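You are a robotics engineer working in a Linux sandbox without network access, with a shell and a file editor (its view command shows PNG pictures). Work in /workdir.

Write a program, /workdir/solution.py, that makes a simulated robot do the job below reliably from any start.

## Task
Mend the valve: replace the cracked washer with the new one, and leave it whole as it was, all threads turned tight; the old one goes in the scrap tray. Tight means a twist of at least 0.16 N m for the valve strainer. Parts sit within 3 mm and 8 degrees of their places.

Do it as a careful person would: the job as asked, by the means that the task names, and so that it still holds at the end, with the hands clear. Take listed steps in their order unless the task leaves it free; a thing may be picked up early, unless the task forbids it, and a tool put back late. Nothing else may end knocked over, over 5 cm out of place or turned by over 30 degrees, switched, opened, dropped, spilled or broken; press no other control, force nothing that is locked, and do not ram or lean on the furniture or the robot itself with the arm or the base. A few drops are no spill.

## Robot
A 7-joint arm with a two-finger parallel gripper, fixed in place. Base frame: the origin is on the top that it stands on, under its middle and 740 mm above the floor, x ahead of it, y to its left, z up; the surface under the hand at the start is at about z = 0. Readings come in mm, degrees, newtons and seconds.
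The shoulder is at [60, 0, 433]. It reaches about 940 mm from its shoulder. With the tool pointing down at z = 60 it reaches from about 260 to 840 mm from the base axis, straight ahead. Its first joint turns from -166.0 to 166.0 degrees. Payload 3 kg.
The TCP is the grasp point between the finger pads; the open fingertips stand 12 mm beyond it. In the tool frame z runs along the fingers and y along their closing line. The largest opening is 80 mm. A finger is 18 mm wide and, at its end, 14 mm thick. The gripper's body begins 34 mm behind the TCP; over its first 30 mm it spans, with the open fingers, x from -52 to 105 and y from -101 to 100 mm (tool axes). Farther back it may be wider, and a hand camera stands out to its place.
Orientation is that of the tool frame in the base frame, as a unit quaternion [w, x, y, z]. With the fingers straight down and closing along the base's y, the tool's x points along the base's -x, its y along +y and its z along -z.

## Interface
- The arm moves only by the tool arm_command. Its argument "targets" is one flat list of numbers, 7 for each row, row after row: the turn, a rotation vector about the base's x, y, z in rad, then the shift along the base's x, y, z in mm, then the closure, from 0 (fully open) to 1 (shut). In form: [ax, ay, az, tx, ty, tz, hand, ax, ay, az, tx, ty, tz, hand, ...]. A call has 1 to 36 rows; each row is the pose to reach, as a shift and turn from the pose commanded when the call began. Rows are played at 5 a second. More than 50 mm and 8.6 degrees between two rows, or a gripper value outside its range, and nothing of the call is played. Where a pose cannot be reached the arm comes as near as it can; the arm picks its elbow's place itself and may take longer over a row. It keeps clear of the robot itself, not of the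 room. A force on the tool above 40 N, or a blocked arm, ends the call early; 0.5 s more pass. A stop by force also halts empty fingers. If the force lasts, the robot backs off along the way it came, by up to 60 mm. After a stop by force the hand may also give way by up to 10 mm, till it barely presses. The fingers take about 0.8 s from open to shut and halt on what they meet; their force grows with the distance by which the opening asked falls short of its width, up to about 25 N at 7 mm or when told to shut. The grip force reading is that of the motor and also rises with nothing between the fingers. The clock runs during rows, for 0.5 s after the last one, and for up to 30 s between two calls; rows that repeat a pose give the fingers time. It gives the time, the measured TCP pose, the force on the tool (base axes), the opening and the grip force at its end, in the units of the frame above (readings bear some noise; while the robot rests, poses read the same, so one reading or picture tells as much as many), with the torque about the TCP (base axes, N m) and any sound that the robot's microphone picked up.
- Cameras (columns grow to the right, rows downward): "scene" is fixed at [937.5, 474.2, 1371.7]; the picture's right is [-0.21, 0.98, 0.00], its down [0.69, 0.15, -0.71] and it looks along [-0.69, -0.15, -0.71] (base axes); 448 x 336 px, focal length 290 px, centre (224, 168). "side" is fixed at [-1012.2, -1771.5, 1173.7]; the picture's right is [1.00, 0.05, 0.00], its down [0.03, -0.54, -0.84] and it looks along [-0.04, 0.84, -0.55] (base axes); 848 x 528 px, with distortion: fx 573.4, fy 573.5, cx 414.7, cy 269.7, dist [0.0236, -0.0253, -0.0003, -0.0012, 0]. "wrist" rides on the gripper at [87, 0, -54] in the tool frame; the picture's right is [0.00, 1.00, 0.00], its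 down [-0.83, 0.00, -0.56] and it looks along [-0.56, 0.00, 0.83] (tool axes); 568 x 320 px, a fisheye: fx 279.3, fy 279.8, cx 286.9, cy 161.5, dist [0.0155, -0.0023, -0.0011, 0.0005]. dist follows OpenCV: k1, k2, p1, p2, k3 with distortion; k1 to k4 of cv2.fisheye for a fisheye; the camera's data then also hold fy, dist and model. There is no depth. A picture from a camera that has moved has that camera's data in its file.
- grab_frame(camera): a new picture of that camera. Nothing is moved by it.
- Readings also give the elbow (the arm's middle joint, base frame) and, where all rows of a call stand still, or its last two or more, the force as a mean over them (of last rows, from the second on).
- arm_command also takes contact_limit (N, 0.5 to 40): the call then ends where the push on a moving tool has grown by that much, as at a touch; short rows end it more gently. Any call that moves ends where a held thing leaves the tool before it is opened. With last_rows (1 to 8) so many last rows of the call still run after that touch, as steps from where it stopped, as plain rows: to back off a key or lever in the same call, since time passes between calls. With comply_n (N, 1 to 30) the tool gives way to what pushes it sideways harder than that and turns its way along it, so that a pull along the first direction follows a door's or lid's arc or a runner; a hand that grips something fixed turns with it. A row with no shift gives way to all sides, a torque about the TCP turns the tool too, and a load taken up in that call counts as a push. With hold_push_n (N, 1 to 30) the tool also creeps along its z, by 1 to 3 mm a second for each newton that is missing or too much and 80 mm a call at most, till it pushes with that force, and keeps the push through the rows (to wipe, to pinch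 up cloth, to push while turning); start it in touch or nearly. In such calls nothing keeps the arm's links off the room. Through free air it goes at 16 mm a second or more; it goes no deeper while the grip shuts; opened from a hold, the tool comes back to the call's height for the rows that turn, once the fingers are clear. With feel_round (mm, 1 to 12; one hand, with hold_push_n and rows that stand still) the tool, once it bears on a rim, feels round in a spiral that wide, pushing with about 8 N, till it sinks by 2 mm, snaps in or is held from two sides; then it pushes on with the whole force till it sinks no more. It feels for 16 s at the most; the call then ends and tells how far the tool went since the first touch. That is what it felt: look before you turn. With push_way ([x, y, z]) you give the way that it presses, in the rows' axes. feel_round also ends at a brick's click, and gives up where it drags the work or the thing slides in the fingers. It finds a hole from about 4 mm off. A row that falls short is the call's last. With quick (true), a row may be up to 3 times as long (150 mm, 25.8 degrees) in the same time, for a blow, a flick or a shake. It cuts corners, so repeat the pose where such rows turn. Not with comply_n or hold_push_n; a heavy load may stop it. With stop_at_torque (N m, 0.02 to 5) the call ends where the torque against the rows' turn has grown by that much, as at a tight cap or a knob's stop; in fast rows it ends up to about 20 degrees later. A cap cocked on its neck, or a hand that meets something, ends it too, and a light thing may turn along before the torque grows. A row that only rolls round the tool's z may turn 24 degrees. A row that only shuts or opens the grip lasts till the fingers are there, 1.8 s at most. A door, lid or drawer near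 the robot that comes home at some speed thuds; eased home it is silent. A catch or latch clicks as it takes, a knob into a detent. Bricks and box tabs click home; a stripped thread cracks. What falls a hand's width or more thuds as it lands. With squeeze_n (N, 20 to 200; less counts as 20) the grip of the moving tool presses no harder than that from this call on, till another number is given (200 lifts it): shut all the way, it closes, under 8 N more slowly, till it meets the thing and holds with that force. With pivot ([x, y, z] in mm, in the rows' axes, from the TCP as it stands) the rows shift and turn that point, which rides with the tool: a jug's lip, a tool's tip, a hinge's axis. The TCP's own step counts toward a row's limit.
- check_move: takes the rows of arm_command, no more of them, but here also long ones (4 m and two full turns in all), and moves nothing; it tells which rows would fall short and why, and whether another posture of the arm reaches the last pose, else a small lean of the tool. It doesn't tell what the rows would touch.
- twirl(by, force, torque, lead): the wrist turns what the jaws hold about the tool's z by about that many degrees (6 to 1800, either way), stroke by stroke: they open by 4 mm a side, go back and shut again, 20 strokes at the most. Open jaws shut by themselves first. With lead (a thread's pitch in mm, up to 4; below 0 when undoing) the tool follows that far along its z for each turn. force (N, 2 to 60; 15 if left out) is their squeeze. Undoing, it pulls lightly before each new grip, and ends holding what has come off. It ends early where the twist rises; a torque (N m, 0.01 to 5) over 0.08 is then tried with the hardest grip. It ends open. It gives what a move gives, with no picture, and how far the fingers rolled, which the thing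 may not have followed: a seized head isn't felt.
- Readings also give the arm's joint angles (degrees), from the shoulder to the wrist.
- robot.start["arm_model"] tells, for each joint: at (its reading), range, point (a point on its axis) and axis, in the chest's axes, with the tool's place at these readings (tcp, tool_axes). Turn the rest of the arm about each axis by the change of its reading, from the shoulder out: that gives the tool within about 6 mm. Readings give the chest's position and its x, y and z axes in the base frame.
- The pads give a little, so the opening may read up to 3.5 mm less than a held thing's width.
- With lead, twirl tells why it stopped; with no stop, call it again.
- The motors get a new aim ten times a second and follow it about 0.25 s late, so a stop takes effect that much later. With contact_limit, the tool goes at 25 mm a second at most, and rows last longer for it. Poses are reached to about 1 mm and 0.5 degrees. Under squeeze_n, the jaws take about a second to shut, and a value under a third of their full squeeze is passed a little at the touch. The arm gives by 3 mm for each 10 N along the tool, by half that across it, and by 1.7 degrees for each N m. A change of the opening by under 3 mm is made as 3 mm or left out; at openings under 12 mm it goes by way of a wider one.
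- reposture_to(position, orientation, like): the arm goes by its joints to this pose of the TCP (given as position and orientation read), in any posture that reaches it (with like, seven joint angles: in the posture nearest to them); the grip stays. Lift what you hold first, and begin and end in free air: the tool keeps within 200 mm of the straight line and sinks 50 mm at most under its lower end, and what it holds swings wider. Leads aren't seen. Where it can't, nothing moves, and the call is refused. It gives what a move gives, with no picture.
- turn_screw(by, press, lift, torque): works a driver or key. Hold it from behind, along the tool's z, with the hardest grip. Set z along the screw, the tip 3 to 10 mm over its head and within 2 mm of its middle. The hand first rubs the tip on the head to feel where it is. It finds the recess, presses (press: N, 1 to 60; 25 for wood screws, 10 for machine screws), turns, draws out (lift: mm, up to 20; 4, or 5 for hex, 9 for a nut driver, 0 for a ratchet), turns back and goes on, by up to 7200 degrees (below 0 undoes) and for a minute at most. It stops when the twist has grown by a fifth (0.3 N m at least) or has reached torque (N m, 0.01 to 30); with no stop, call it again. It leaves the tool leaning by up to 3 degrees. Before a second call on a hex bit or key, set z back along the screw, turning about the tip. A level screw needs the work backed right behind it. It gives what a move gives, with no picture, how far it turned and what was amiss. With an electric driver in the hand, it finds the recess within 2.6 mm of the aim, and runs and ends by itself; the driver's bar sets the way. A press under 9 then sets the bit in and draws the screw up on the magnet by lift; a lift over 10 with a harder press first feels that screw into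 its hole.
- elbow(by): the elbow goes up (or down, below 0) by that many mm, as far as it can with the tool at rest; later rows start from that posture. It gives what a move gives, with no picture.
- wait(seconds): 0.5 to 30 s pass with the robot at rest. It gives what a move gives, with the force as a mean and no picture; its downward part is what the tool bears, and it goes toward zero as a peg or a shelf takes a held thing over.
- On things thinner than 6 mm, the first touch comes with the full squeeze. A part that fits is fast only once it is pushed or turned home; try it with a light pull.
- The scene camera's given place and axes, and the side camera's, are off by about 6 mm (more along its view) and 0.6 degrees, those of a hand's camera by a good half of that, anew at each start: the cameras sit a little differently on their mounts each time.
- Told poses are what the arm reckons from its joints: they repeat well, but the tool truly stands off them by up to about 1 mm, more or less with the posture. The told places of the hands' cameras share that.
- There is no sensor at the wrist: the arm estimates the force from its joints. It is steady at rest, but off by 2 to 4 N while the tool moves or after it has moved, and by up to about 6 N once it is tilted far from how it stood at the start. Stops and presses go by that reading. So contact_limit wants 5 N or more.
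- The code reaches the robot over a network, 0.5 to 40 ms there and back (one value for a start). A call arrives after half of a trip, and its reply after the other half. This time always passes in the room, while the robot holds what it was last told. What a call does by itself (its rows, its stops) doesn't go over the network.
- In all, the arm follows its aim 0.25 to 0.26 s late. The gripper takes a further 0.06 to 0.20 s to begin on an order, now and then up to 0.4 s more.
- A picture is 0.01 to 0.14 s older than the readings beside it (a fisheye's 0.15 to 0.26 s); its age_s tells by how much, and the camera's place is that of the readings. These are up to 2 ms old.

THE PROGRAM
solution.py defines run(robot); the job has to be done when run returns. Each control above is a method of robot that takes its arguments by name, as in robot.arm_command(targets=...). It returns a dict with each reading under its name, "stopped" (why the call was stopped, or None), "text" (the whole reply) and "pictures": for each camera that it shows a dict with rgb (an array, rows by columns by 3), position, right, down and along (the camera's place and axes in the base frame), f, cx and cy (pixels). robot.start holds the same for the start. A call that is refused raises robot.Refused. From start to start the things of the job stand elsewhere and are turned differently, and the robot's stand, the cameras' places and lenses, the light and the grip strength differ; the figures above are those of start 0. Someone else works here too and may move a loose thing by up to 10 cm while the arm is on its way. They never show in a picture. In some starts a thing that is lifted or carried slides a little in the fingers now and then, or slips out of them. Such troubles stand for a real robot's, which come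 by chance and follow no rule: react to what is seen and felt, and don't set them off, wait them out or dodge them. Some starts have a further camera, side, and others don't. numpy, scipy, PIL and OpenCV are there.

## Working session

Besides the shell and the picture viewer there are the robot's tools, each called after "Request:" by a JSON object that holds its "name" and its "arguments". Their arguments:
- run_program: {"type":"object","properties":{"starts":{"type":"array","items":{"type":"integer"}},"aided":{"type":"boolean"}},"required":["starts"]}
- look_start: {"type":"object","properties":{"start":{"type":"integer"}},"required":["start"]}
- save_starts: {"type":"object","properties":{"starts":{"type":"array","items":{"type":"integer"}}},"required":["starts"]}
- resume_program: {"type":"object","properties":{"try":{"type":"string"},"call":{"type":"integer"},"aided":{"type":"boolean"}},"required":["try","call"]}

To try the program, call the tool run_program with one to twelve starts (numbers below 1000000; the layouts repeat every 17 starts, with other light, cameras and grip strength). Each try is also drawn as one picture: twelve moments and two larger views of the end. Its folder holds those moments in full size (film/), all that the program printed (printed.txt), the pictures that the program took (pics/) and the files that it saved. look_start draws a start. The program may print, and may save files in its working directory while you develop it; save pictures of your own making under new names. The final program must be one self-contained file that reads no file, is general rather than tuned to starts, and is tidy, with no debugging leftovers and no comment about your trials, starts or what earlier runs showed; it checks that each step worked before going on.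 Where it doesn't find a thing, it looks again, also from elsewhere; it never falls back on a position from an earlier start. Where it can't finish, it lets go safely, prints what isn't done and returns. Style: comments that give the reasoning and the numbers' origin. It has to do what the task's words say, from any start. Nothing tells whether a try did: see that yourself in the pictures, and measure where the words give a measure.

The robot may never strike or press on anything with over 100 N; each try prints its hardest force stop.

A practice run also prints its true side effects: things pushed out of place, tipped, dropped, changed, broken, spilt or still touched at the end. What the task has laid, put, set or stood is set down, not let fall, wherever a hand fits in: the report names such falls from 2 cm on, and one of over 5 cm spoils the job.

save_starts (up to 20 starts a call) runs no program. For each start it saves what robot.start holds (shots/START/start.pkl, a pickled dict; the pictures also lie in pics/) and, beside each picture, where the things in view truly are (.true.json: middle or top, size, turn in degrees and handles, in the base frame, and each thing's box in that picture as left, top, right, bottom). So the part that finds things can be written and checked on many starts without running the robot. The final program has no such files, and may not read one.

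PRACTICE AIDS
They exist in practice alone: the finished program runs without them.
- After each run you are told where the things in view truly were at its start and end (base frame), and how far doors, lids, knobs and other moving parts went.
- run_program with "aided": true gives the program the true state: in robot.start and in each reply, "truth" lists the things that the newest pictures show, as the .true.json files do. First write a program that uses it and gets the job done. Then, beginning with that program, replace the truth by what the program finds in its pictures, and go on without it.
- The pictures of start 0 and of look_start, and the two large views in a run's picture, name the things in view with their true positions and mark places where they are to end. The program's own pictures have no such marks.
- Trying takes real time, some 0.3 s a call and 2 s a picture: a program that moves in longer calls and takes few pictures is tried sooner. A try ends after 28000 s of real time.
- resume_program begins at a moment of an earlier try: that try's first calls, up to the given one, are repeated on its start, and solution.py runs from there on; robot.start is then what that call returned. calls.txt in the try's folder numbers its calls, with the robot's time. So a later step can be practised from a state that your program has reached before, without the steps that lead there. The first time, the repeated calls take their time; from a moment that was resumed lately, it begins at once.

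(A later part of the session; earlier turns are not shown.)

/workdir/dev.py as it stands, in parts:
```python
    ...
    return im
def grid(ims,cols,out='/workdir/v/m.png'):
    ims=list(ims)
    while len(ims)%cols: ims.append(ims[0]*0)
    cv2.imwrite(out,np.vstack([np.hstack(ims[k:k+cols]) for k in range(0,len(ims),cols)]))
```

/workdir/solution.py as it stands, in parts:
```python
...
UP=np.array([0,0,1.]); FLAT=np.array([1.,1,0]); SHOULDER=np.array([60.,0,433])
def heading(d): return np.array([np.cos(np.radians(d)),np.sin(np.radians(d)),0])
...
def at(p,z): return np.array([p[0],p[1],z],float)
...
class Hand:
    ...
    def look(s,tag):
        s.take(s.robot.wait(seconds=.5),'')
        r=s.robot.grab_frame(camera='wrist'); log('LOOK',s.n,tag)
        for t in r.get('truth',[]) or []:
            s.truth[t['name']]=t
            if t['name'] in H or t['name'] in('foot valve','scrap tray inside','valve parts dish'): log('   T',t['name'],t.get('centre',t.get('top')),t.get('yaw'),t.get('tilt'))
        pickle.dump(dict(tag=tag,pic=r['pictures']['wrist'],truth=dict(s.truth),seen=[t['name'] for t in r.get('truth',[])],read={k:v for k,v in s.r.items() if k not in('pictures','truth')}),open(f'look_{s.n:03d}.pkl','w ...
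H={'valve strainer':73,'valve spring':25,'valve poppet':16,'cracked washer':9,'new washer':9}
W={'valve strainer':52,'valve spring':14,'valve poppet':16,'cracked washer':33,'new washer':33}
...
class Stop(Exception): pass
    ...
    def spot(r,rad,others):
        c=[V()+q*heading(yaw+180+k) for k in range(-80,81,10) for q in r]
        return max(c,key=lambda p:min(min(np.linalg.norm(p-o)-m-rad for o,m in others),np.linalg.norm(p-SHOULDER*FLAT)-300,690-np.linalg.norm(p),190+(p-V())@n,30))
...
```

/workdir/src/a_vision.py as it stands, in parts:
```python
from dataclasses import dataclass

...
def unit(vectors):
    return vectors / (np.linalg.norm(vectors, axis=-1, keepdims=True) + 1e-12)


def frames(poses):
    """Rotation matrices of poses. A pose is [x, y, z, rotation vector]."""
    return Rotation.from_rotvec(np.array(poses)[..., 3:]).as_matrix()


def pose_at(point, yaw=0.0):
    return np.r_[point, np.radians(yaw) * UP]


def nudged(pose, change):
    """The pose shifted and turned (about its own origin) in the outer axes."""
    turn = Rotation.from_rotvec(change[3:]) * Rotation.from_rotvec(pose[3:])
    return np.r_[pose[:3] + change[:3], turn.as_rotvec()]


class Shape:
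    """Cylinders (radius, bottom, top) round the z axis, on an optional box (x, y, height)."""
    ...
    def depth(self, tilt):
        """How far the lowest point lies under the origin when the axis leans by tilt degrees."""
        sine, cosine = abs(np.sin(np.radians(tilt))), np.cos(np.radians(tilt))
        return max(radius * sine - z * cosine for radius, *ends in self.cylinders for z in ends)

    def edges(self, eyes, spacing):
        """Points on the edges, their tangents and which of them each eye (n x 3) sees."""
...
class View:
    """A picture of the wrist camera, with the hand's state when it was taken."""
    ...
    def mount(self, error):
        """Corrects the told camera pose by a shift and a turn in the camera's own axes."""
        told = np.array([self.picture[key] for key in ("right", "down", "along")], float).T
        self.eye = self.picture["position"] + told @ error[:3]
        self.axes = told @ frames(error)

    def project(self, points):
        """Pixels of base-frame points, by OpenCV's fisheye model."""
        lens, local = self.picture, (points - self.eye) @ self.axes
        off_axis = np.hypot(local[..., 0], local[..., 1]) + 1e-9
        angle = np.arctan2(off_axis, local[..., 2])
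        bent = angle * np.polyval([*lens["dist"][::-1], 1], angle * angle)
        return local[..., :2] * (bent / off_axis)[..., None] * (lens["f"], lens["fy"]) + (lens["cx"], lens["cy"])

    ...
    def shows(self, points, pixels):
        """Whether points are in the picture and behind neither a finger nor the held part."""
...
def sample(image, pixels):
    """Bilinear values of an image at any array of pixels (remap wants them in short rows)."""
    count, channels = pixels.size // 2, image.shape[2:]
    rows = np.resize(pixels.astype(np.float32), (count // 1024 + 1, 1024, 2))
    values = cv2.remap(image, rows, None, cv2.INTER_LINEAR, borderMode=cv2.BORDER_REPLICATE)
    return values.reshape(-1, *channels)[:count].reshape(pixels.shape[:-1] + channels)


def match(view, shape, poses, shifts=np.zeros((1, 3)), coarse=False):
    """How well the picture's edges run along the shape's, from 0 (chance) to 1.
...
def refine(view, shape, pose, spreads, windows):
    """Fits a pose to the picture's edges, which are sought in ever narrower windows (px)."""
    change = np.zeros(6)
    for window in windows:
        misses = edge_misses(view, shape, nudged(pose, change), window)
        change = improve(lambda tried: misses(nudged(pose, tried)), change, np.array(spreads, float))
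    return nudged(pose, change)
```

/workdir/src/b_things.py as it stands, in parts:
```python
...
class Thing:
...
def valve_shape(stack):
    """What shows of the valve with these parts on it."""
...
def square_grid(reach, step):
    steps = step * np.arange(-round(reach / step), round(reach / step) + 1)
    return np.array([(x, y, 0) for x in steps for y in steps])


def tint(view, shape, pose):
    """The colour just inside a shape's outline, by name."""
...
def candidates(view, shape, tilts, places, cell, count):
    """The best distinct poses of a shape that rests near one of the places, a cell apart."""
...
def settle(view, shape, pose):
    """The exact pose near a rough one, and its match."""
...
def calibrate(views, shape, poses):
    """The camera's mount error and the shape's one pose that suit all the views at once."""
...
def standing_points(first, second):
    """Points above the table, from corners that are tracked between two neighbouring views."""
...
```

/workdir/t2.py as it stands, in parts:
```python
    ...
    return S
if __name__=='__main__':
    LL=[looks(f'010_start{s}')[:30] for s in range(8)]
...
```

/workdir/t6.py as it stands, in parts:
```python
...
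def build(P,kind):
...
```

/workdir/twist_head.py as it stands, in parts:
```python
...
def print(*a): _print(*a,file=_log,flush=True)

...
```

```bash
cd /workdir && cat > src/c_hand.py <<'E'


# ---------------------------------------------------------------------------------------------
# The hand. Its attitude is (twist, pitch, roll) in degrees. The twist is the way that the camera
# looks, counted from straight away from the robot; a positive pitch raises the camera's side.

SHOULDER = np.array([60.0, 0.0, 433.0])
FINGERS_DOWN = np.diag([-1.0, 1.0, -1.0])
TWISTS = range(-100, 191, 10)  # the last joint allows -119 to 209


class Mishap(Exception):
    """A step went wrong in a way that another look and another try may mend."""


def azimuth(point):
    return np.degrees(np.arctan2(point[1] - SHOULDER[1], point[0] - SHOULDER[0]))


def apart(a, b):
    """Level distance."""
    return np.linalg.norm(a[..., :2] - b[..., :2], axis=-1)


def wrist(tcp, turn):
    """The wrist joint: by the arm's model 207 mm behind the TCP and 88 mm toward the robot."""
    out, along = heading(azimuth(tcp)), turn[:, 2]
    return tcp - 207 * along - 88 * unit(out - along * (out @ along))


def orientation(tcp, attitude):
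    """The tool's axes for an attitude, leaning as much as the arm needs close to its base."""
    twist, pitch, roll = attitude
    asked = Rotation.from_euler("ZYX", [azimuth(tcp) + twist, pitch, roll], degrees=True).as_matrix() @ FINGERS_DOWN
    out = heading(azimuth(tcp))
    for lean in np.radians(range(45)):
        turn = Rotation.from_rotvec(lean * np.cross(UP, out)).as_matrix() @ asked
        # The arm's links are 327 and 393 mm long. The elbow's limit keeps the wrist 222 mm from
        # the shoulder, and the wrist's lets the tool bend 20 degrees outward from the forearm.
        line = wrist(tcp, turn) - SHOULDER
        span = np.linalg.norm(line)
        bend = np.arccos(min((393 ** 2 + span ** 2 - 327 ** 2) / (2 * 393 * span), 1))
        forearm = np.arctan2(line[2], line @ out) - bend
        if span > 222 and np.arctan2(turn[2, 2], turn[:, 2] @ out) - forearm < np.radians(20):
            break
    return turn


def crowding(points, tcp, turn, gap):
    """By how many mm in all the points come too near the fingers, the gripper and the wrist."""
    local = (points - tcp) @ turn
    local[:, 1] = np.abs(local[:, 1])
    boxes = (((-9, gap / 2, -34), (9, gap / 2 + 14, 12), 2),  # a finger
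             ((-11, gap / 2, -34), (11, gap / 2 + 28, -8), 2),  # its wider root
             ((-52, 0, -130), (52, 101, -34), 12),  # the gripper's body
             ((0, 0, -130), (110, 55, -34), 12),  # the camera
             ((-55, 0, -260), (55, 55, -130), 20))  # the arm's last link
    total = max(0, 90 - np.linalg.norm(points - wrist(tcp, turn), axis=1).min())
    for low, high, margin in boxes:
        total += max(0, margin - np.maximum(low - local, local - high).max(1).min()) * 12 / margin
    return total


class Hand:
    def __init__(self, robot):
        self.robot, self.mount_error, self.closure = robot, np.zeros(6), 0.0
        self.part = None  # what it holds ...
        self.width = self.grasp = None  # ... how wide that is, and its pose in the tool frame
        self.read(robot.start)
        self.attitude = (self.coordinates()[3], 0, 0)

    def read(self, reply):
        """Takes in a reply and tells whether the call ran to its end. Notices a lost part."""
        self.tcp, self.gap = np.array(reply["position"], float), reply["finger_gap"]
        self.turn = Rotation.from_quat(np.roll(reply["orientation"], -1)).as_matrix()
        log_reply(reply)  #dev
        if self.part:
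            self.part.pose = self.held_pose()
            # The pads and the rubber washer give by up to a seventh of a part's width.
            if not 0.75 * self.width < self.gap < self.width + 3:
                name, self.part = self.part.name, None
                raise Mishap(f"the {name} isn't in the fingers")
        return not reply["stopped"] and "out of reach" not in reply["text"]

    def coordinates(self):
        yaw, pitch, roll = Rotation.from_matrix(self.turn @ FINGERS_DOWN).as_euler("ZYX", degrees=True)
        twist = (yaw - azimuth(self.tcp) + 135) % 360 - 135
        return np.array([apart(self.tcp, SHOULDER), azimuth(self.tcp), self.tcp[2], twist, pitch, roll])

    def path(self, tcp, attitude, step, swing):
        """Poses on an arc round the robot's base, at most step mm and swing degrees apart."""
        start, end, count = self.coordinates(), np.r_[apart(tcp, SHOULDER), azimuth(tcp), tcp[2], attitude], 1
        while True:
            between = np.linspace(start, end, count + 1)
            points = [at(SHOULDER + row[0] * heading(row[1]), row[2]) for row in between]
            turns = Rotation.from_matrix([orientation(point, row[3:]) for point, row in zip(points, between)])
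            excess = max(np.linalg.norm(np.diff(points, axis=0), axis=1).max() / step,
                         np.degrees((turns[1:] * turns[:-1].inv()).magnitude().max()) / swing)
            if excess <= 1:
                return list(zip(points, turns.as_matrix()))[1:]
            count = int(count * excess) + 1

    def rows(self, path):
        return [float(value) for point, turn in path
                for value in (*Rotation.from_matrix(turn @ self.turn.T).as_rotvec(), *(point - self.tcp), self.closure)]

    def try_move(self, tcp, attitude=None, step=35, swing=7, **limits):
        """Tells whether the hand got there."""
        self.attitude = self.attitude if attitude is None else attitude
        log("move", tcp, np.array(self.attitude), limits or "")  #dev
        path = self.path(tcp, self.attitude, step, swing)
        return all(self.read(self.robot.arm_command(targets=self.rows(path[first:first + 36]), **limits))
                   for first in range(0, len(path), 36))

    def move(self, tcp, attitude=None, **options):
        if not self.try_move(tcp, attitude, **options):
            raise Mishap("the arm was stopped on its way")

    def feel_to(self, tcp, step=3, force=6):
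        """A gentle move; tells whether the way was free.

        The force reading is off by up to 4 N, so a stop counts only if a second try gains nothing.
        """
        for _ in range(6):
            before = self.tcp
            if self.try_move(tcp, step=step, contact_limit=force):
                return True
            if np.linalg.norm(self.tcp - before) < 1:
                break
        return False

    def open(self, gap):
        self.part, self.closure = None, 1 - gap / 80
        log("open", gap)  #dev
        self.read(self.robot.arm_command(targets=[0, 0, 0, 0, 0, 0, self.closure] * 2))

    def grip(self, part, width):
        self.open(0)
        self.part, self.width = part, width
        self.note_grasp(part.pose)
        self.grasp[1] -= part.shape.middle(self.grasp)[1]  # the fingers centre it
        self.read(self.robot.wait(seconds=0.5))

    def note_grasp(self, pose):
        self.grasp = np.r_[(pose[:3] - self.tcp) @ self.turn, Rotation.from_matrix(self.turn.T @ frames(pose)).as_rotvec()]

    def held_pose(self):
        return np.r_[self.tcp + self.turn @ self.grasp[:3], Rotation.from_matrix(self.turn @ frames(self.grasp)).as_rotvec()]

    def look(self):
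        """A picture at rest (it is up to 0.26 s old), in which a held part is measured anew."""
        self.read(self.robot.wait(seconds=0.5))
        picture = self.robot.grab_frame(camera="wrist")["pictures"]["wrist"]
        view = View(picture, self.tcp, self.turn, self.gap, self.mount_error)
        log_view(view)  #dev
        if self.part:
            # It may have slid along the fingers or swung about their closing line.
            shape, pose = self.part.shape, self.held_pose()
            arm = pose[:3] - shape.middle(pose)
            swings = np.radians(range(-20, 21, 4))[:, None] * self.turn[:, 1]
            poses = np.array([nudged(pose, np.r_[np.cross(swing, arm), swing]) for swing in swings])
            slides = np.array([(0, y, z) for y in (-0.6, 0, 0.6) for z in np.arange(-8, 12, 0.4)]) @ self.turn.T
            scores = match(view, shape, poses, slides) - 0.1 * np.linalg.norm(swings, axis=1)[:, None]
            swing, slide = np.unravel_index(scores.argmax(), scores.shape)
            pose = nudged(poses[swing], np.r_[slides[slide], 0, 0, 0])
            pose = refine(view, shape, pose, [1, 1, 1, 0.04, 0.04, 0.04], (3, 2, 2, 1.5, 1.5))
            score = match(view, shape, pose[None]).item()
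            log_fit(view, "held " + self.part.name, shape, pose, score, (pose - self.held_pose())[:3] @ self.turn)  #dev
            if score > 0.4:
                self.note_grasp(pose)
            view.load = shape, self.held_pose()
        return view
E
cat > src/d_job.py <<'E'


# ---------------------------------------------------------------------------------------------
# The job.

CLEAR = 148  # what travels at this height passes over the valve, the tallest thing of the job
PITCHES = (-20, 50)  # beyond these the gripper's body meets the table before the fingers do


class CannotFinish(Exception):
    pass


def upright_angles(axis):
    """The pitch and roll that stand an axis, given in the tool frame, upright."""
    return np.degrees(np.arctan2(axis[0], -axis[2])), np.degrees(np.arcsin(axis[1]))


class Job:
    def __init__(self, robot):
        self.hand = Hand(robot)
        self.old_washer = Thing("cracked washer", WASHER, "grey", 0.5, tilts=(0, 90), seat=75.6, hold=6.5, width=33, ledge=4.4)
        self.new_washer = Thing("new washer", WASHER, "red", 0.5, tilts=(0, 90), seat=75.6, hold=6, width=33, ledge=3)
        self.poppet = Thing("poppet", POPPET, "brass", 0.5, tilts=(0, 127, 180), seat=84.7, hold=12.5, width=17, ledge=5.6)
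        self.spring = Thing("spring", SPRING, "grey", 0.42, tilts=(0, 90), seat=100.6, hold=18, width=14, ledge=6)
        self.strainer = Thing("strainer", STRAINER, "grey", 0.5, tilts=(0, 90, 180), seat=57.7, hold=55, width=52)
        self.stack = [self.old_washer, self.poppet, self.spring, self.strainer]
        self.parts = [*self.stack, self.new_washer]
        self.valve = Thing("valve", valve_shape(self.stack), "any", 0.55, floor=PLATE[2])
        self.dish = Thing("dish", Shape(box=(140, 130, 10)), "blue", 0.75, floor=4)
        self.tray = Thing("scrap tray", Shape(box=(110, 110, 25)), "dark", 0.65, floor=4)
        self.stands = [self.valve, self.dish, self.tray]
        self.clutter = np.zeros((0, 3))  # points on other things, and where the table isn't bare

    # What is where.

    def floor(self, points):
        """The height at which a part would rest at each of the points."""
        heights = np.zeros(len(points))
        for stand in self.stands:
            local = (points - stand.pose[:3]) @ frames(stand.pose)
            heights[(np.abs(local[:, :2]) < np.array(stand.shape.box[:2]) / 2).all(1)] = stand.floor
        return heights

    def obstacles(self, *left_out):
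        """Points on everything that the hand must not touch."""
        shapes = [(thing.shape, thing.pose) for thing in self.stands + self.parts
                  if thing.pose is not None and thing not in (*left_out, *self.stack)]
        if self.valve not in left_out:
            shapes.append((BODY, self.valve.pose))
        points = [self.clutter]
        for shape, pose in shapes:
            outline = shape.edges(1000 * UP[None], 4)[0][0]
            if not shape.cylinders:
                outline = np.r_[outline, outline * (0.92, 0.92, 1)]  # a rim's inner edge
            points.append(pose[:3] + outline @ frames(pose).T)
        return np.concatenate(points)

    def restack(self, part, on_valve):
        self.stack = [other for other in self.stack if other is not part] + [part] * on_valve
        self.valve.shape = valve_shape(self.stack)

    def find(self, thing, view, centre, reach, rejected=()):
        """Seeks a thing within reach of a point; notes its pose and tells whether it was found."""
        cell = 12 * np.linalg.norm(view.eye - centre) / view.picture["f"]
        places = at(centre, 0) + square_grid(reach, cell)
        if thing in self.parts:
            places[:, 2] = self.floor(places)
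        places = places[view.shows(places, view.project(places))]
        rough = candidates(view, thing.shape, thing.tilts, places, cell, 4 + int(reach / 20))
        if thing in self.parts and apart(self.valve.pose, centre) < reach:
            column = self.valve.pose[:3] + np.arange(thing.seat, thing.seat + 16)[:, None] * UP
            rough += [pose_at(column[0]), *candidates(view, thing.shape, (0,), column, 2, 1)]
        for score, pose in sorted((settle(view, thing.shape, pose) for pose in rough), key=lambda fit: -fit[0]):
            taken = [*rejected, self.valve.pose] if thing is self.tray else rejected
            log_fit(view, thing.name, thing.shape, pose, score, tint(view, thing.shape, pose), pose[:3] - centre)  #dev
            if score < thing.least_match:
                break
            if thing.tint in ("any", tint(view, thing.shape, pose)) and all(apart(pose, other) > thing.shape.size / 2 for other in taken):
                thing.pose = pose
                return True
        return False

    def survey(self):
        """Finds the valve, calibrates the camera on it and maps what stands around it."""
        hand = self.hand
        hand.open(80)
        # The hand may start over the leaflet, which is 265 mm high.
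        hand.move(at(hand.tcp, 430))
        first = np.clip(azimuth(hand.tcp), -75, 75)
        for turned in (0, -40, 40, -80, 80, -120, 120, -160, 160, -20, 20, 0):
            if abs(first + turned) < 116:
                hand.move(at(SHOULDER + 370 * heading(first + turned), 450), (0, 12, 0))
                if self.find(self.valve, hand.look(), at(SHOULDER + 480 * heading(first + turned), 0), 350):
                    if self.study_surroundings():
                        return
        raise CannotFinish("the valve, its dish and the scrap tray weren't all found")

    def study_surroundings(self):
        hand, valve = self.hand, self.valve
        pairs, views, poses = [], [], []
        for twist in (-70, 50, 170):
            pairs.append([])
            for side in (-90, 90):
                hand.move(at(valve.pose[:3] + 22 * heading(azimuth(valve.pose) + twist + side), 420), (twist, 8, 0))
                pairs[-1].append(hand.look())
        for twist, height in ((170, 320), (170, 200), (50, 200), (-70, 200), (30, 160)):
            hand.move(at(valve.pose, height), (twist, 0, 0))
            views.append(hand.look())
            if not self.find(valve, views[-1], valve.pose[:3], 30):
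                break
            poses.append(valve.pose)
        else:
            error, valve.pose = calibrate(views, valve.shape, poses)
            scores = [match(view, valve.shape, valve.pose[None]).item() for view in views]
            log("calibrated", error[:3], np.degrees(error[3:]), valve.pose, np.array(scores))  #dev
            if min(scores) > valve.least_match:
                hand.mount_error = error
                if self.map_table(pairs):
                    return True
        hand.move(at(hand.tcp, 430))
        return False

    def map_table(self, pairs):
        views, centre = sum(pairs, []), self.valve.pose[:3]
        for view in views:
            view.mount(self.hand.mount_error)
        standing = np.concatenate([standing_points(*pair) for pair in pairs])
        for stand in (self.dish, self.tray):
            # Pictures on the leaflet look alike, but don't keep their place from view to view.
            poses = np.array([stand.pose for view in views[::2] if self.find(stand, view, centre, 330)])
            if not len(poses):
                return False
            stand.pose = poses[np.argmax(sum(match(view, stand.shape, poses, coarse=True) for view in views))]
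        for stand in self.stands:
            standing = standing[(apart(standing, stand.pose) > 0.7 * stand.shape.size) | (standing[:, 2] > stand.shape.height + 20)]
        # The table is bare where it has the hue that is commonest round the valve. Shadows change
        # the hue little and take up to two thirds of the light.
        cells = centre + square_grid(360, 15)
        seen = np.array([view.shows(cells, view.project(cells)) for view in views])
        colours = np.log([sample(view.smooth, view.project(cells)) + 3 for view in views])
        colours -= np.median(colours[seen & (apart(cells, centre) < 250)], 0)
        bare = seen & (np.ptp(colours, axis=-1) < 0.28) & (colours.mean(-1) > -1.1)
        self.clutter = np.r_[standing, cells[bare.sum(0) <= 0.5 * seen.sum(0)]]
        log_map(self)  #dev
        self.new_washer.pose = pose_at(self.dish.pose[:3] + self.dish.floor * UP)
        return True

    def locate(self, thing):
        """Ends with the hand over the thing and its pose fresh from a close picture."""
        last, rejected = thing.pose, []
        lookouts = [(0, 240, twist) for twist in (30, 170, -70)] + [(60, 170, twist) for twist in (-70, 0, 90, 180)]
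        lookouts += [(0, 380, twist) for twist in (170, 50, -70)]
        if self.inspect(thing):
            return
        for back, height, twist in lookouts:
            self.travel(at(last[:3] - back * heading(azimuth(last) + twist), height), (twist, 10, 0))
            view = self.hand.look()
            for stand in self.stands:
                if stand is not thing:
                    self.find(stand, view, stand.pose[:3], 110)
            if self.find(thing, view, last[:3], height, rejected):
                if self.inspect(thing):
                    return
                rejected.append(thing.pose)
        raise CannotFinish(f"the {thing.name} wasn't found")

    def inspect(self, thing):
        """Looks closely at where a thing is thought to be; tells whether it is there."""
        hand, valve = self.hand, self.valve
        if thing in self.stands:
            self.hover(thing.pose[:3], CLEAR if thing is valve else 90)
            return self.find(thing, hand.look(), thing.pose[:3], 12)
        if thing in self.stack:
            thing.pose = pose_at(valve.pose[:3] + thing.seat * UP)
        _, attitude, _, _ = self.plan_grasp(thing)
        middle = thing.shape.middle(thing.pose)
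        near_valve = apart(middle, valve.pose) < 130
        self.travel(at(middle, CLEAR + 12 if near_valve else middle[2] + thing.shape.size / 2 + 45), (attitude[0], 0, 0))
        view = hand.look()
        if near_valve:
            self.find(valve, view, valve.pose[:3], 12)
        if not self.find(thing, view, thing.pose[:3], 0.5 * thing.shape.size):
            return False
        self.restack(thing, self.on_valve(thing))
        return True

    def on_valve(self, part):
        return bool(apart(part.pose, self.valve.pose) < 8 and part.pose[2] > part.seat - 3)

    # Moving things.

    def travel(self, tcp, attitude):
        """Goes there directly if it is close by, else over the top of everything."""
        hand = self.hand
        if apart(tcp, hand.tcp) > 10 or np.abs(np.subtract(attitude, hand.attitude)).max() > 12:
            hanging = hand.part.shape.size if hand.part else 0
            height = max(CLEAR + max(12, hanging - 15), hand.tcp[2], tcp[2])
            if height > hand.tcp[2] + 5:
                hand.move(at(hand.tcp, height))
            if height > tcp[2] + 5:
                hand.move(at(tcp, height), attitude)
        hand.move(tcp, attitude)

    def plan_grasp(self, part):
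        """The TCP, attitude and width of the best grasp, and whether it is good enough to fit the part.

        A lying part is taken with the hand leaning, so that leaning the other way stands it up.
        """
        points = self.obstacles(part, *[self.valve] * self.on_valve(part))
        axis, height, lying = frames(part.pose)[:, 2], part.shape.height, part.tilt > 30
        ledge = part.pose[2] - part.shape.depth(part.tilt) + 2 if lying else part.pose[2] + part.ledge
        points = points[points[:, 2] > ledge - 1]
        hold, width = (height - part.hold, 2 * part.shape.cylinders[0][0]) if part.tilt > 110 else (part.hold, part.width)
        ways = [(part.pose[:3] + hold * axis, axis)]
        if lying and 180 not in part.tilts:
            ways.append((part.pose[:3] + (height - hold) * axis, -axis))
        plans = []
        for (contact, up), twist, pitch in product(ways, TWISTS, (0, -10, -20, 20, 40) if lying else (0, -10, -20, 20)):
            turn = orientation(contact, (twist, pitch, 0))
            sag = 9 * abs(turn[2, 0]) + (width / 2 + 19) * abs(turn[2, 1])
            standing, skew = upright_angles(up @ turn)
            for shallow in (0, 4):
                short = max(0, 12 + (contact[2] - ledge - sag) / turn[2, 2])
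                tcp = contact - short * turn[:, 2] + shallow * UP
                cost = (crowding(points, tcp, turn, width + 10) + 2 * abs(skew) + 3 * shallow + 0.3 * abs(pitch)
                        + 0.6 * abs(standing - np.clip(standing, *PITCHES)) + 0.02 * abs(twist - 30))
                plans.append((cost, tcp, (twist, pitch, 0), width, not shallow and abs(standing) < 15))
        best = min(plans, key=lambda plan: plan[0])
        log("plan", part.name, *best)  #dev
        return best[1:]

    def carrying(self, point, twist):
        """The TCP and attitude that stand the held part on a point, as upright as the hand can."""
        hand = self.hand
        pitch, roll = upright_angles(frames(hand.grasp)[:, 2])
        attitude = (twist, np.clip(pitch, *PITCHES), np.clip(roll, -8, 8) if abs(pitch) < 20 else 0)
        turn = orientation(point, attitude)
        tilt = np.degrees(np.arccos(min((turn @ frames(hand.grasp))[2, 2], 1)))
        return point + (hand.part.shape.depth(tilt) if tilt > 3 else 0) * UP - turn @ hand.grasp[:3], attitude

    def hover(self, point, height):
        """Brings the held part or the fingertips over a point, turned so as to have room there."""
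        points = self.obstacles(self.hand.part, *[self.valve] * bool(apart(point, self.valve.pose) < 8))
        points = points[points[:, 2] > point[2] + 5]

        def pose(z, twist):
            return self.carrying(at(point, z), twist) if self.hand.part else (at(point, z + 12), (twist, 0, 0))

        def cost(twist):
            tcp, attitude = pose(max(point[2], height - 90), twist)
            return crowding(points, tcp, orientation(tcp, attitude), self.hand.gap + 10) + 0.02 * abs(twist - 30)

        self.travel(*pose(height, min(TWISTS, key=cost)))

    def pick(self, part):
        """Takes up a part that has just been located; tells whether the grasp is a good one."""
        hand = self.hand
        tcp, attitude, width, good = self.plan_grasp(part)
        hand.open(width + 10)
        self.travel(at(tcp, max(tcp[2] + 30, hand.tcp[2])), attitude)
        if not hand.feel_to(tcp, step=4, force=8) and hand.tcp[2] > tcp[2] + 2:
            raise Mishap(f"the way down to the {part.name} is blocked")
        if part is self.strainer and part in self.stack:
            self.unscrew()
        else:
            hand.grip(part, width)
        if 180 not in part.tilts and abs(upright_angles(frames(hand.grasp)[:, 2])[0] - 15) > 90:
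            # A washer or a spring is the same either way up: count the nearer end as its top.
            hand.grasp = nudged(hand.grasp, np.r_[part.shape.height * frames(hand.grasp)[:, 2], np.pi * frames(hand.grasp)[:, 0]])
        lift = CLEAR - part.pose[2] if part in self.stack else 20
        self.restack(part, False)
        # The valve weighs 22 N: a part that jams on the stem must not lift it.
        if not hand.feel_to(hand.tcp + lift * UP, step=5, force=10):
            hand.open(width + 10)
            raise Mishap(f"the {part.name} is stuck")
        return good

    def free_spot(self, part):
        """A place on the bare table near the valve where the hand can work on every thing."""
        spots = at(self.valve.pose, 0) + square_grid(300, 15)
        spots = spots[np.abs(apart(spots, SHOULDER) - 470) < 130]
        points = self.obstacles(part)
        # The gripper's body reaches out 110 mm, from 45 mm over the table on.
        tall = (points[:, 2] > 40) | ((part.shape.height > 40) & (points[:, 2] > 5))
        lack = (np.where(tall, 125, 60) - cdist(spots[:, :2], points[:, :2])).max(1)
        return spots[np.argmin(5 * np.maximum(lack, 0) + apart(spots, self.valve.pose))]

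    def set_down(self, spot):
        hand, part = self.hand, self.hand.part
        self.hover(spot, spot[2] + 28)
        hand.look()
        tcp, hand.attitude = self.carrying(spot - 0.5 * UP, hand.attitude[0])
        if not hand.feel_to(tcp) and hand.tcp[2] > tcp[2] + 4:
            self.clutter = np.r_[self.clutter, [spot]]
            raise Mishap(f"something lies where the {part.name} was to stand")
        hand.open(hand.width + 12)
        hand.move(hand.tcp + 35 * UP, step=15)

    def park(self, part):
        self.set_down(self.free_spot(part))

    def scrap(self, part):
        self.locate(self.tray)
        self.set_down(at(self.tray.pose, self.tray.floor))

    def fit(self, part):
        """Threads the held part over the stem and leaves it on its seat."""
        hand = self.hand
        # The holes leave 0.75 mm of play. The pictures are least sure along the camera's view.
        for ahead, aside in ((0, 0), (0, 0), (0.9, 0), (-0.9, 0), (0, 0.9), (0, -0.9), (1.8, 0), (-1.8, 0)):
            self.locate(self.valve)
            axis = self.valve.pose[:3] + hand.turn @ (ahead, aside, 0)
            twist = hand.attitude[0]
            hand.move(*self.carrying(axis + (STEM_TOP + 10) * UP, twist))
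            over = self.carrying(axis + (STEM_TOP + 3) * UP, twist)[0]
            hand.move(over)
            seated = over - (STEM_TOP + 3 - part.seat) * UP
            if part is self.strainer:
                # Its thread takes it 6 mm over its seat; off centre it stands on the neck, 12 mm over.
                hand.feel_to(seated + 5 * UP)
                if hand.tcp[2] < seated[2] + 8.5:
                    self.screw(seated)
                    break
            elif hand.feel_to(over - 9 * UP, step=1.5, force=5):
                # With the TCP 34 mm under the stem's top the palm would meet it.
                lowest = max(seated[2] + 0.3, axis[2] + STEM_TOP - 32.5)
                hand.feel_to(at(hand.tcp, lowest), force=8)
                hand.open(hand.width + 12)
                break
            log("MISS", part.name, loud=True)  #dev
            hand.feel_to(at(hand.tcp, over[2] + 5), step=5, force=10)
        else:
            self.park(part)
            raise Mishap(f"the {part.name} didn't go over the stem")
        hand.move(at(hand.tcp, CLEAR + 12), step=15)

    def unscrew(self):
        """Turns the strainer back, stroke by stroke, till a light pull lifts it."""
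        hand, strainer = self.hand, self.strainer
        for _ in range(10):
            hand.move(at(strainer.pose, hand.tcp[2]), (-50, 0, 0))
            hand.grip(strainer, strainer.width)
            hand.move(hand.tcp + LEAD * 210 / 360 * UP, (160, 0, 0))
            if strainer.pose[2] > strainer.seat + 5:
                start = hand.tcp
                if hand.try_move(start + 12 * UP, step=2, contact_limit=8):
                    return
                hand.move(start)
            hand.open(strainer.width + 14)
        raise Mishap("the strainer doesn't come off")

    def screw(self, seated):
        """Runs the strainer down its three turns of thread and tightens it."""
        hand, strainer = self.hand, self.strainer
        # Long strokes stop short of the seat, since the loose valve would turn along at 0.5 N m.
        for stroke in range(5):
            if stroke:
                hand.move(at(seated, hand.tcp[2]), (130, 0, 0))
                hand.grip(strainer, strainer.width)
            sink = LEAD * (hand.attitude[0] + 70) / 360
            free = hand.try_move(hand.tcp - sink * UP, (-70, 0, 0), stop_at_torque=0.35)
            hand.open(strainer.width + 14)
            if not free:
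                break
        # 0.3 N m is the 0.16 asked for plus the reading's error. It is tight for sure once that
        # torque comes again without the fingers rolling any farther.
        for _ in range(6):
            hand.move(seated, (60, 0, 0))
            reply = hand.robot.twirl(by=500, force=20, lead=LEAD, torque=0.3)
            hand.read(reply)
            if "torque asked" in reply["text"] and abs(reply["fingers rolled"]) < 30:
                return
        raise CannotFinish("the strainer doesn't come tight")

    # The steps.

    def transfer(self, part, deliver, arrived):
        """Brings a part to its place, until a look at it shows that it has arrived."""
        hand, delivered = self.hand, False
        for _ in range(10):
            log("=====", part.name, deliver.__name__)  #dev
            try:
                if not hand.part:
                    self.locate(part)
                    if delivered and arrived(part):
                        return
                    delivered, good = False, False
                    good = self.pick(part)
                if good:
                    deliver(part)
                    delivered = True
                else:
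                    self.park(part)
                    delivered = deliver == self.park
            except Mishap as mishap:
                print(f"Trying again: {mishap}.")
                log("MISHAP", mishap)  #dev
                self.back_off()
        raise CannotFinish(f"the {part.name} didn't get to its place")

    def back_off(self):
        hand = self.hand
        if not hand.part and hand.closure == 1:
            hand.open(max(hand.gap + 12, 30))  # empty fingers may have shut on the stem
        hand.try_move(at(hand.tcp, max(hand.tcp[2] + 10, CLEAR + 12)), hand.coordinates()[3:], step=15)

    def parked(self, part):
        return part not in self.stack and part.tilt < 30

    def scrapped(self, part):
        return apart(part.pose, self.tray.pose) < 35

    def seated(self, part):
        return part in self.stack and abs(part.pose[2] - self.valve.pose[2] - part.seat) < 2 and part.tilt < 6

    def steps(self):
        """In the leaflet's order: what each does, its part, how it is delivered and how checked."""
        return [("take off the strainer", self.strainer, self.park, self.parked),
                ("take off the spring", self.spring, self.park, self.parked),
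                ("take off the poppet", self.poppet, self.park, self.parked),
                ("scrap the cracked washer", self.old_washer, self.scrap, self.scrapped),
                ("fit the new washer", self.new_washer, self.fit, self.seated),
                ("refit the poppet", self.poppet, self.fit, self.seated),
                ("refit the spring", self.spring, self.fit, self.seated),
                ("screw the strainer tight", self.strainer, self.fit, self.seated)]

    def withdraw(self):
        """Sets down what the hand still holds, and takes the hand clear."""
        try:
            if self.hand.part:
                self.park(self.hand.part)
        except Mishap as mishap:
            print(f"While letting go: {mishap}.")
        self.back_off()
        self.hand.try_move(at(self.hand.tcp, 300))


LEAD = 2


def run(robot):
    job = Job(robot)
    steps = job.steps()
    try:
        job.survey()
        while steps:
            job.transfer(*steps[0][1:])
            del steps[0]
        print("The valve is mended.")
    except (CannotFinish, Mishap, robot.Refused) as trouble:
        print(f"Stopped: {trouble}. Not done: {', '.join(step[0] for step in steps)}.")
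        log("STOPPED", trouble)  #dev
    job.withdraw()
E
cat > src/z_dev.py <<'E'


import pickle, time, os
np.set_printoptions(precision=2, suppress=True, linewidth=200)
_log = open('log.txt', 'a'); _n = [0]; _t = [0]
def log(*a, loud=False):
    print(*[round(float(x), 2) if isinstance(x, float) else x for x in a], file=_log, flush=True)
    if loud: print(_t[0], *a)
def log_reply(r):
    _t[0] = r['time']
    extra = [l[:170] for l in r['text'].split('\n') if l.split(':')[0] not in ('time','position','orientation','ft_force','torque','finger_gap','grip_force','joint angles','elbow','chest position','chest axes',"joints allow a turn about the tool's z of",'mean force','stops so far')]
    log('   t', r['time'], 'p', r['position'], 'F', r['ft_force'], 'Tz', r['torque'][2], 'gap', r['finger_gap'], 'j', np.round(r['joint angles']).astype(int), extra or '')
def log_view(v):
    v.n = _n[0]; _n[0] += 1; log('LOOK', v.n, 'cpu', time.process_time())
    pickle.dump((v.picture, v.tcp, v.turn, v.gap, v.eye, v.axes), open(f'view_{v.n:03d}.pkl', 'wb'))
def log_fit(v, name, shape, pose, score, *more):
    log('FIT', v.n, name, float(score), pose[:3], 'tilt', float(np.degrees(np.arccos(min(1, frames(pose)[2, 2])))), *more)
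    with open('fits.pkl', 'ab') as f: pickle.dump((v.n, name, shape.cylinders, shape.box, pose, score), f)
def log_map(job):
    pickle.dump((job.clutter, [s.pose for s in job.stands], job.hand.mount_error), open('map.pkl', 'wb'))
E
cat > build.py <<'E'
import sys,glob,re
mode=sys.argv[1] if len(sys.argv)>1 else 'dev'
s=''.join(open(f).read() for f in sorted(glob.glob('/workdir/src/[a-d]_*.py')))
if mode=='final': s=''.join(l for l in s.splitlines(True) if not l.rstrip().endswith('#dev'))
else:
    s+=open('/workdir/src/z_dev.py').read()
    for f in sys.argv[2:]: s+=open(f).read()
open('/workdir/solution.py','w').write(s); compile(s,'solution.py','exec'); print(len(s.splitlines()),'lines')
E
python build.py dev; python -m pyflakes solution.py 2>&1 | head; grep -n "fingers rolled" -r runs/00*/printed.txt | head -2 | cut -c1-300
```

```text
1006 lines
python3.13: No module named pyflakes
runs/002_start4/printed.txt:33:      ['mean force: [0.49, -0.8, -0.91]', 'fingers rolled: -720.0', 'strokes: 7']
runs/003_start4/printed.txt:4:      ['fingers rolled: -530.0', 'strokes: 4', 'stopped: it has come off its thread and is still held']
```

Request:
{"name": "run_program", "arguments": {"starts": [0]}}

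```text
start 0: the program crashed; ended at 49 s after 38 calls; force stops 0; side effects: none; picture: runs/011_start0/film.png
truly, at the start (base frame, mm): foot valve middle [176.0, 492.0, 63.0], turned 13.0 degrees; new washer middle [49.0, 372.0, 9.0], turned -35.0 degrees; valve strainer middle [176.0, 492.0, 95.0], turned 13.0 degrees; scrap tray inside top [292.0, 625.0, 4.0], turned 18.0 degrees; foot valve leaflet middle [12.0, 622.0, 133.0], turned 43.0 degrees; valve parts dish middle [49.0, 372.0, 5.0], turned 55.0 degrees; yellow fish t-shirt middle [-250.0, 352.0, 32.0], its own corners (two of the hem, then the upper outer ends) [[-232.0, 346.0, 21.0], [-242.0, 364.0, 1.0], [-306.0, 323.0, 1.0], [-193.0, 443.0, 8.0]], the middle of its top edge [-291.0, 399.0, 1.0], 19% lying open; scrap tray middle [292.0, 625.0, 13.0], turned 18.0 degrees
truly, at the end (base frame, mm): foot valve middle [176.0, 492.0, 63.0], turned 13.0 degrees; new washer middle [49.0, 372.0, 9.0], turned -35.0 degrees; valve strainer middle [176.0, 492.0, 95.0], turned 13.0 degrees; scrap tray inside top [292.0, 625.0, 4.0], turned 18.0 degrees; foot valve leaflet middle [12.0, 622.0, 133.0], turned 43.0 degrees; scrap tray middle [292.0, 625.0, 13.0], turned 18.0 degrees; valve parts dish middle [49.0, 372.0, 5.0], turned 55.0 degrees
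Traceback (most recent call last):
  File "solution.py", line 980, in run
    job.transfer(*steps[0][1:])
    ~~~~~~~~~~~~^^^^^^^^^^^^^^^
  File "solution.py", line 917, in transfer
    self.locate(part)
    ~~~~~~~~~~~^^^^^^
  File "solution.py", line 686, in locate
    if self.inspect(thing):
       ~~~~~~~~~~~~^^^^^^^
  File "solution.py", line 708, in inspect
    _, attitude, _, _ = self.plan_grasp(thing)
                        ~~~~~~~~~~~~~~~^^^^^^^
  File "solution.py", line 751, in plan_grasp
    for (contact, up), twist, pitch in product(ways, TWISTS, (0, -10, -20, 20, 40) if lying else (0, -10, -20, 20)):
                                       ^^^^^^^
NameError: name 'product' is not defined
```

```bash
cd /workdir && sed -i 's/^from dataclasses import dataclass/from dataclasses import dataclass\nfrom itertools import product/' src/a_vision.py && python build.py dev && wc -l src/* && grep -v "^   t" runs/011_start0/log.txt | cut -c1-200
cat > dv.py <<'E'
import pickle,glob,numpy as np,cv2,time,sys,os
for f in sorted(glob.glob('/workdir/src/[a-d]_*.py')): exec(compile(''.join(l if not l.rstrip().endswith('#dev') else '\n' for l in open(f)),f,'exec'))
np.set_printoptions(precision=2,suppress=True,linewidth=170)
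def view(run,n):
    p,tcp,turn,gap,eye,axes=pickle.load(open(f'/workdir/runs/{run}/view_{n:03d}.pkl','rb')); v=View(p,tcp,turn,gap,np.zeros(6)); v.eye,v.axes=eye,axes; return v
def fits(run):
    f=open(f'/workdir/runs/{run}/fits.pkl','rb'); o=[]
    while True:
        try: o.append(pickle.load(f))
        except EOFError: return o
def draw(v,items,scale=3,crop=None,size=None,spacing=2,gamma=.7):
    im=(255*(v.rgb[:,:,::-1]/255)**gamma).astype(np.uint8); pts=[]
    for sh,po in items:
        _,px,_,seen=v.outline(sh,po[None],spacing); pts.append(px[0][seen[0]])
    if size:
        c=(pts[-1].min(0)+pts[-1].max(0))/2 if pts and len(pts[-1]) else np.array([284,190]); crop=(int(c[0]-size[0]/2),int(c[1]-size[1]/2),*size)
    pts=np.concatenate(pts) if pts else np.zeros((0,2))
    x,y,w,h=crop or (0,0,568,320)
    im=cv2.warpAffine(im,np.array([[scale,0,-x*scale],[0,scale,-y*scale]],float),(int(w*scale),int(h*scale)),flags=cv2.INTER_CUBIC)
    for q in pts: cv2.circle(im,tuple(int(round(k*16)) for k in (q-(x,y))*scale),10,(0,255,0),-1,cv2.LINE_AA,4)
    return im
def grid(ims,cols,out='/workdir/v/m.png'):
    ims=list(ims)
    while len(ims)%cols: ims.append(ims[0]*0)
    cv2.imwrite(out,np.vstack([np.hstack(ims[k:k+cols]) for k in range(0,len(ims),cols)]))
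def mapim(run):
    c,ps,e=pickle.load(open(f'/workdir/runs/{run}/map.pkl','rb')); im=np.full((450,450,3),255,np.uint8); o=ps[0][:2]
    px=lambda p:(int(225-(p[1]-o[1])/2),int(225-(p[0]-o[0])/2))
    for p in c[np.argsort(c[:,2])]: cv2.circle(im,px(p),2,(200,200,200) if p[2]<1 else (255-min(255,int(p[2])),0,min(255,int(p[2]))),-1)
    for p,r in zip(ps,(28,33,27)): cv2.circle(im,px(p),r,(0,160,0),1)
    cv2.circle(im,px((60,0)),170,(0,200,200),1); cv2.circle(im,px((60,0)),300,(0,200,200),1)
    for n,name,cy,box,pose,sc in fits(run):
        if name in('strainer','spring','poppet') and sc>.45: cv2.circle(im,px(pose),int(cy[0][0]/2),(0,0,0),1)
    cv2.putText(im,run,(3,14),0,.5,(0,0,0)); return cv2.rectangle(im,(0,0),(449,449),(0,0,0))
if __name__=='__main__':
    if sys.argv[1]=='map': grid([mapim(r) for r in sys.argv[2:]],min(4,len(sys.argv)-2))
    else:
        run=sys.argv[2]; F=fits(run); ims=[]
        for n in map(int,sys.argv[3:]):
            its=[(Shape(cy,box),po) for k,name,cy,box,po,sc in F if k==n]
            im=draw(view(run,n),its,3,size=(130,150)) if sys.argv[1]=='z' else draw(view(run,n),its,1.3,spacing=4)
            ims.append(cv2.putText(im,str(n),(3,20),0,.7,(0,0,255),2))
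        grid(ims,min(len(ims),4 if sys.argv[1]=='z' else 2))
E
python dv.py map 011_start0
```

```text
1007 lines
  232 src/a_vision.py
  129 src/b_things.py
  172 src/c_hand.py
  454 src/d_job.py
   20 src/z_dev.py
 1007 total
open 80
move [ 19.4 516.7 430. ] [-94.49   0.     0.  ] 
move [155.76 357.39 450.  ] [ 0 12  0] 
LOOK 0 cpu 0.36
FIT 0 valve 0.76 [176.43 489.54  -0.48] tilt 0.0 grey [-7.8  25.9  -0.48]
move [178.97 467.69 420.  ] [-70   8   0] 
LOOK 1 cpu 2.85
move [173.9 511.4 420. ] [-70   8   0] 
LOOK 2 cpu 2.88
move [194.09 502.67 420.  ] [50  8  0] 
LOOK 3 cpu 2.91
move [158.78 476.42 420.  ] [50  8  0] 
LOOK 4 cpu 2.95
move [156.24 498.27 420.  ] [170   8   0] 
LOOK 5 cpu 2.98
move [196.63 480.81 420.  ] [170   8   0] 
LOOK 6 cpu 3.01
move [176.43 489.54 320.  ] [170   0   0] 
LOOK 7 cpu 3.04
FIT 7 valve 0.74 [173.93 492.85  -0.79] tilt 0.0 grey [-2.5   3.31 -0.3 ]
move [173.93 492.85 200.  ] [170   0   0] 
LOOK 8 cpu 3.21
FIT 8 valve 0.66 [173.76 492.05  -2.34] tilt 0.0 grey [-0.17 -0.81 -1.55]
move [173.76 492.05 200.  ] [50  0  0] 
LOOK 9 cpu 3.54
FIT 9 valve 0.79 [176.87 493.7   -1.76] tilt 0.0 grey [3.11 1.65 0.57]
move [176.87 493.7  200.  ] [-70   0   0] 
LOOK 10 cpu 3.88
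FIT 10 valve 0.84 [176.45 490.39  -1.87] tilt 0.0 grey [-0.42 -3.31 -0.1 ]
move [176.45 490.39 160.  ] [30  0  0] 
LOOK 11 cpu 4.27
FIT 11 valve 0.83 [177.43 493.35  -1.76] tilt 0.0 grey [0.98 2.97 0.1 ]
calibrated [ 1.5  -0.08 -2.26] [-0.2   0.12 -0.08] [175.75 492.22   0.     0.     0.     0.24] [0.74 0.67 0.81 0.84 0.84]
FIT 1 dish 0.89 [ 47.65 371.94  -0.13] tilt 0.0 blue [-128.1  -120.28   -0.13]
FIT 3 dish 0.92 [ 47.73 370.28  -1.73] tilt 0.0 blue [-128.03 -121.93   -1.73]
FIT 5 dish 0.91 [ 48.14 370.69  -2.49] tilt 0.0 blue [-127.61 -121.53   -2.49]
FIT 1 scrap tray 0.92 [290.36 626.84  -1.43] tilt 0.0 dark [114.6  134.62  -1.43]
FIT 3 scrap tray 0.71 [125.94 675.89  -0.36] tilt 0.0 dark [-49.81 183.67  -0.36]
FIT 5 scrap tray 0.66 [498.35 167.09   0.34] tilt 0.0 red [ 322.6  -325.13    0.34]
FIT 5 scrap tray 0.6 [454.33 210.6    0.44] tilt 0.0 red [ 278.57 -281.62    0.44]
===== strainer park
```

View /workdir/v/m.png

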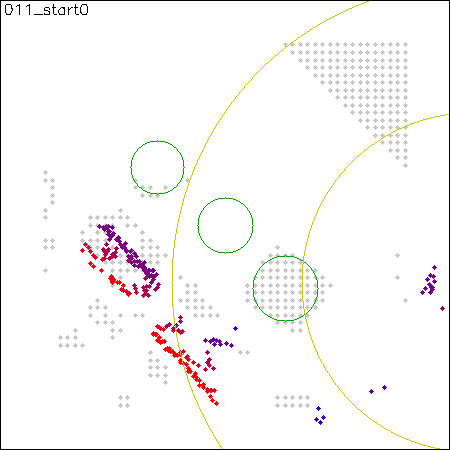

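Request:
{"name": "run_program", "arguments": {"starts": [0,1]}}

```text
start 0: the program ran to its end; ended at 518 s after 280 calls; force stops 0; side effects: none; picture: runs/012_start0/film.png
truly, at the start (base frame, mm): foot valve middle [176.0, 492.0, 63.0], turned 13.0 degrees; new washer middle [49.0, 372.0, 9.0], turned -35.0 degrees; valve strainer middle [176.0, 492.0, 95.0], turned 13.0 degrees; scrap tray inside top [292.0, 625.0, 4.0], turned 18.0 degrees; foot valve leaflet middle [12.0, 622.0, 133.0], turned 43.0 degrees; valve parts dish middle [49.0, 372.0, 5.0], turned 55.0 degrees; yellow fish t-shirt middle [-250.0, 352.0, 32.0], its own corners (two of the hem, then the upper outer ends) [[-232.0, 346.0, 21.0], [-242.0, 364.0, 1.0], [-306.0, 323.0, 1.0], [-193.0, 443.0, 8.0]], the middle of its top edge [-291.0, 399.0, 1.0], 19% lying open; scrap tray middle [292.0, 625.0, 13.0], turned 18.0 degrees
truly, at the end (base frame, mm): foot valve middle [169.0, 486.0, 63.0], turned 8.0 degrees; valve strainer middle [169.0, 486.0, 95.0], turned 59.0 degrees; cracked washer middle [291.0, 626.0, 9.0], turned 0.0 degrees; scrap tray inside top [292.0, 625.0, 4.0], turned 18.0 degrees; foot valve leaflet middle [12.0, 622.0, 133.0], turned 43.0 degrees; valve parts dish middle [49.0, 372.0, 5.0], turned 55.0 degrees; scrap tray middle [292.0, 625.0, 13.0], turned 18.0 degrees
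truly, parts that move: pink sewing box lid turns from 90 (shut) to 0 (open) degrees: 0 at the start, 0 to 0 on the way, 0 at the end; pink sewing box right lid wing turns from 90 (shut) to 0 (open) degrees: 0 at the start, 0 to 0 on the way, 0 at the end; pink sewing box left lid wing turns from 90 (shut) to 0 (open) degrees: 0 at the start, 0 to 0 on the way, 0 at the end
The valve is mended.

start 1: the program ran to its end; ended at 514 s after 270 calls; force stops 0; side effects: none; picture: runs/012_start1/film.png
truly, at the start (base frame, mm): foot valve middle [435.0, -85.0, 63.0], turned -17.0 degrees; new washer middle [266.0, -7.0, 9.0], turned -131.0 degrees; valve strainer middle [435.0, -85.0, 95.0], turned -17.0 degrees; scrap tray inside top [508.0, -242.0, 4.0], turned -32.0 degrees; foot valve leaflet middle [596.0, 101.0, 133.0], turned -30.0 degrees; yellow fish t-shirt middle [282.0, 321.0, 32.0], its own corners (two of the hem, then the upper outer ends) [[275.0, 302.0, 21.0], [294.0, 313.0, 1.0], [252.0, 377.0, 1.0], [373.0, 264.0, 8.0]], the middle of its top edge [328.0, 362.0, 1.0], 19% lying open; valve parts dish middle [266.0, -7.0, 5.0], turned -41.0 degrees
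truly, at the end (base frame, mm): foot valve middle [432.0, -86.0, 63.0], turned -22.0 degrees; new washer middle [433.0, -87.0, 80.0], turned -118.0 degrees; valve strainer middle [432.0, -86.0, 95.0], turned 31.0 degrees; cracked washer middle [508.0, -242.0, 9.0], turned -34.0 degrees; scrap tray inside top [508.0, -242.0, 4.0], turned -32.0 degrees; foot valve leaflet middle [596.0, 101.0, 133.0], turned -30.0 degrees; scrap tray middle [508.0, -242.0, 13.0], turned -32.0 degrees; valve parts dish middle [266.0, -7.0, 5.0], turned -41.0 degrees
The valve is mended.
```

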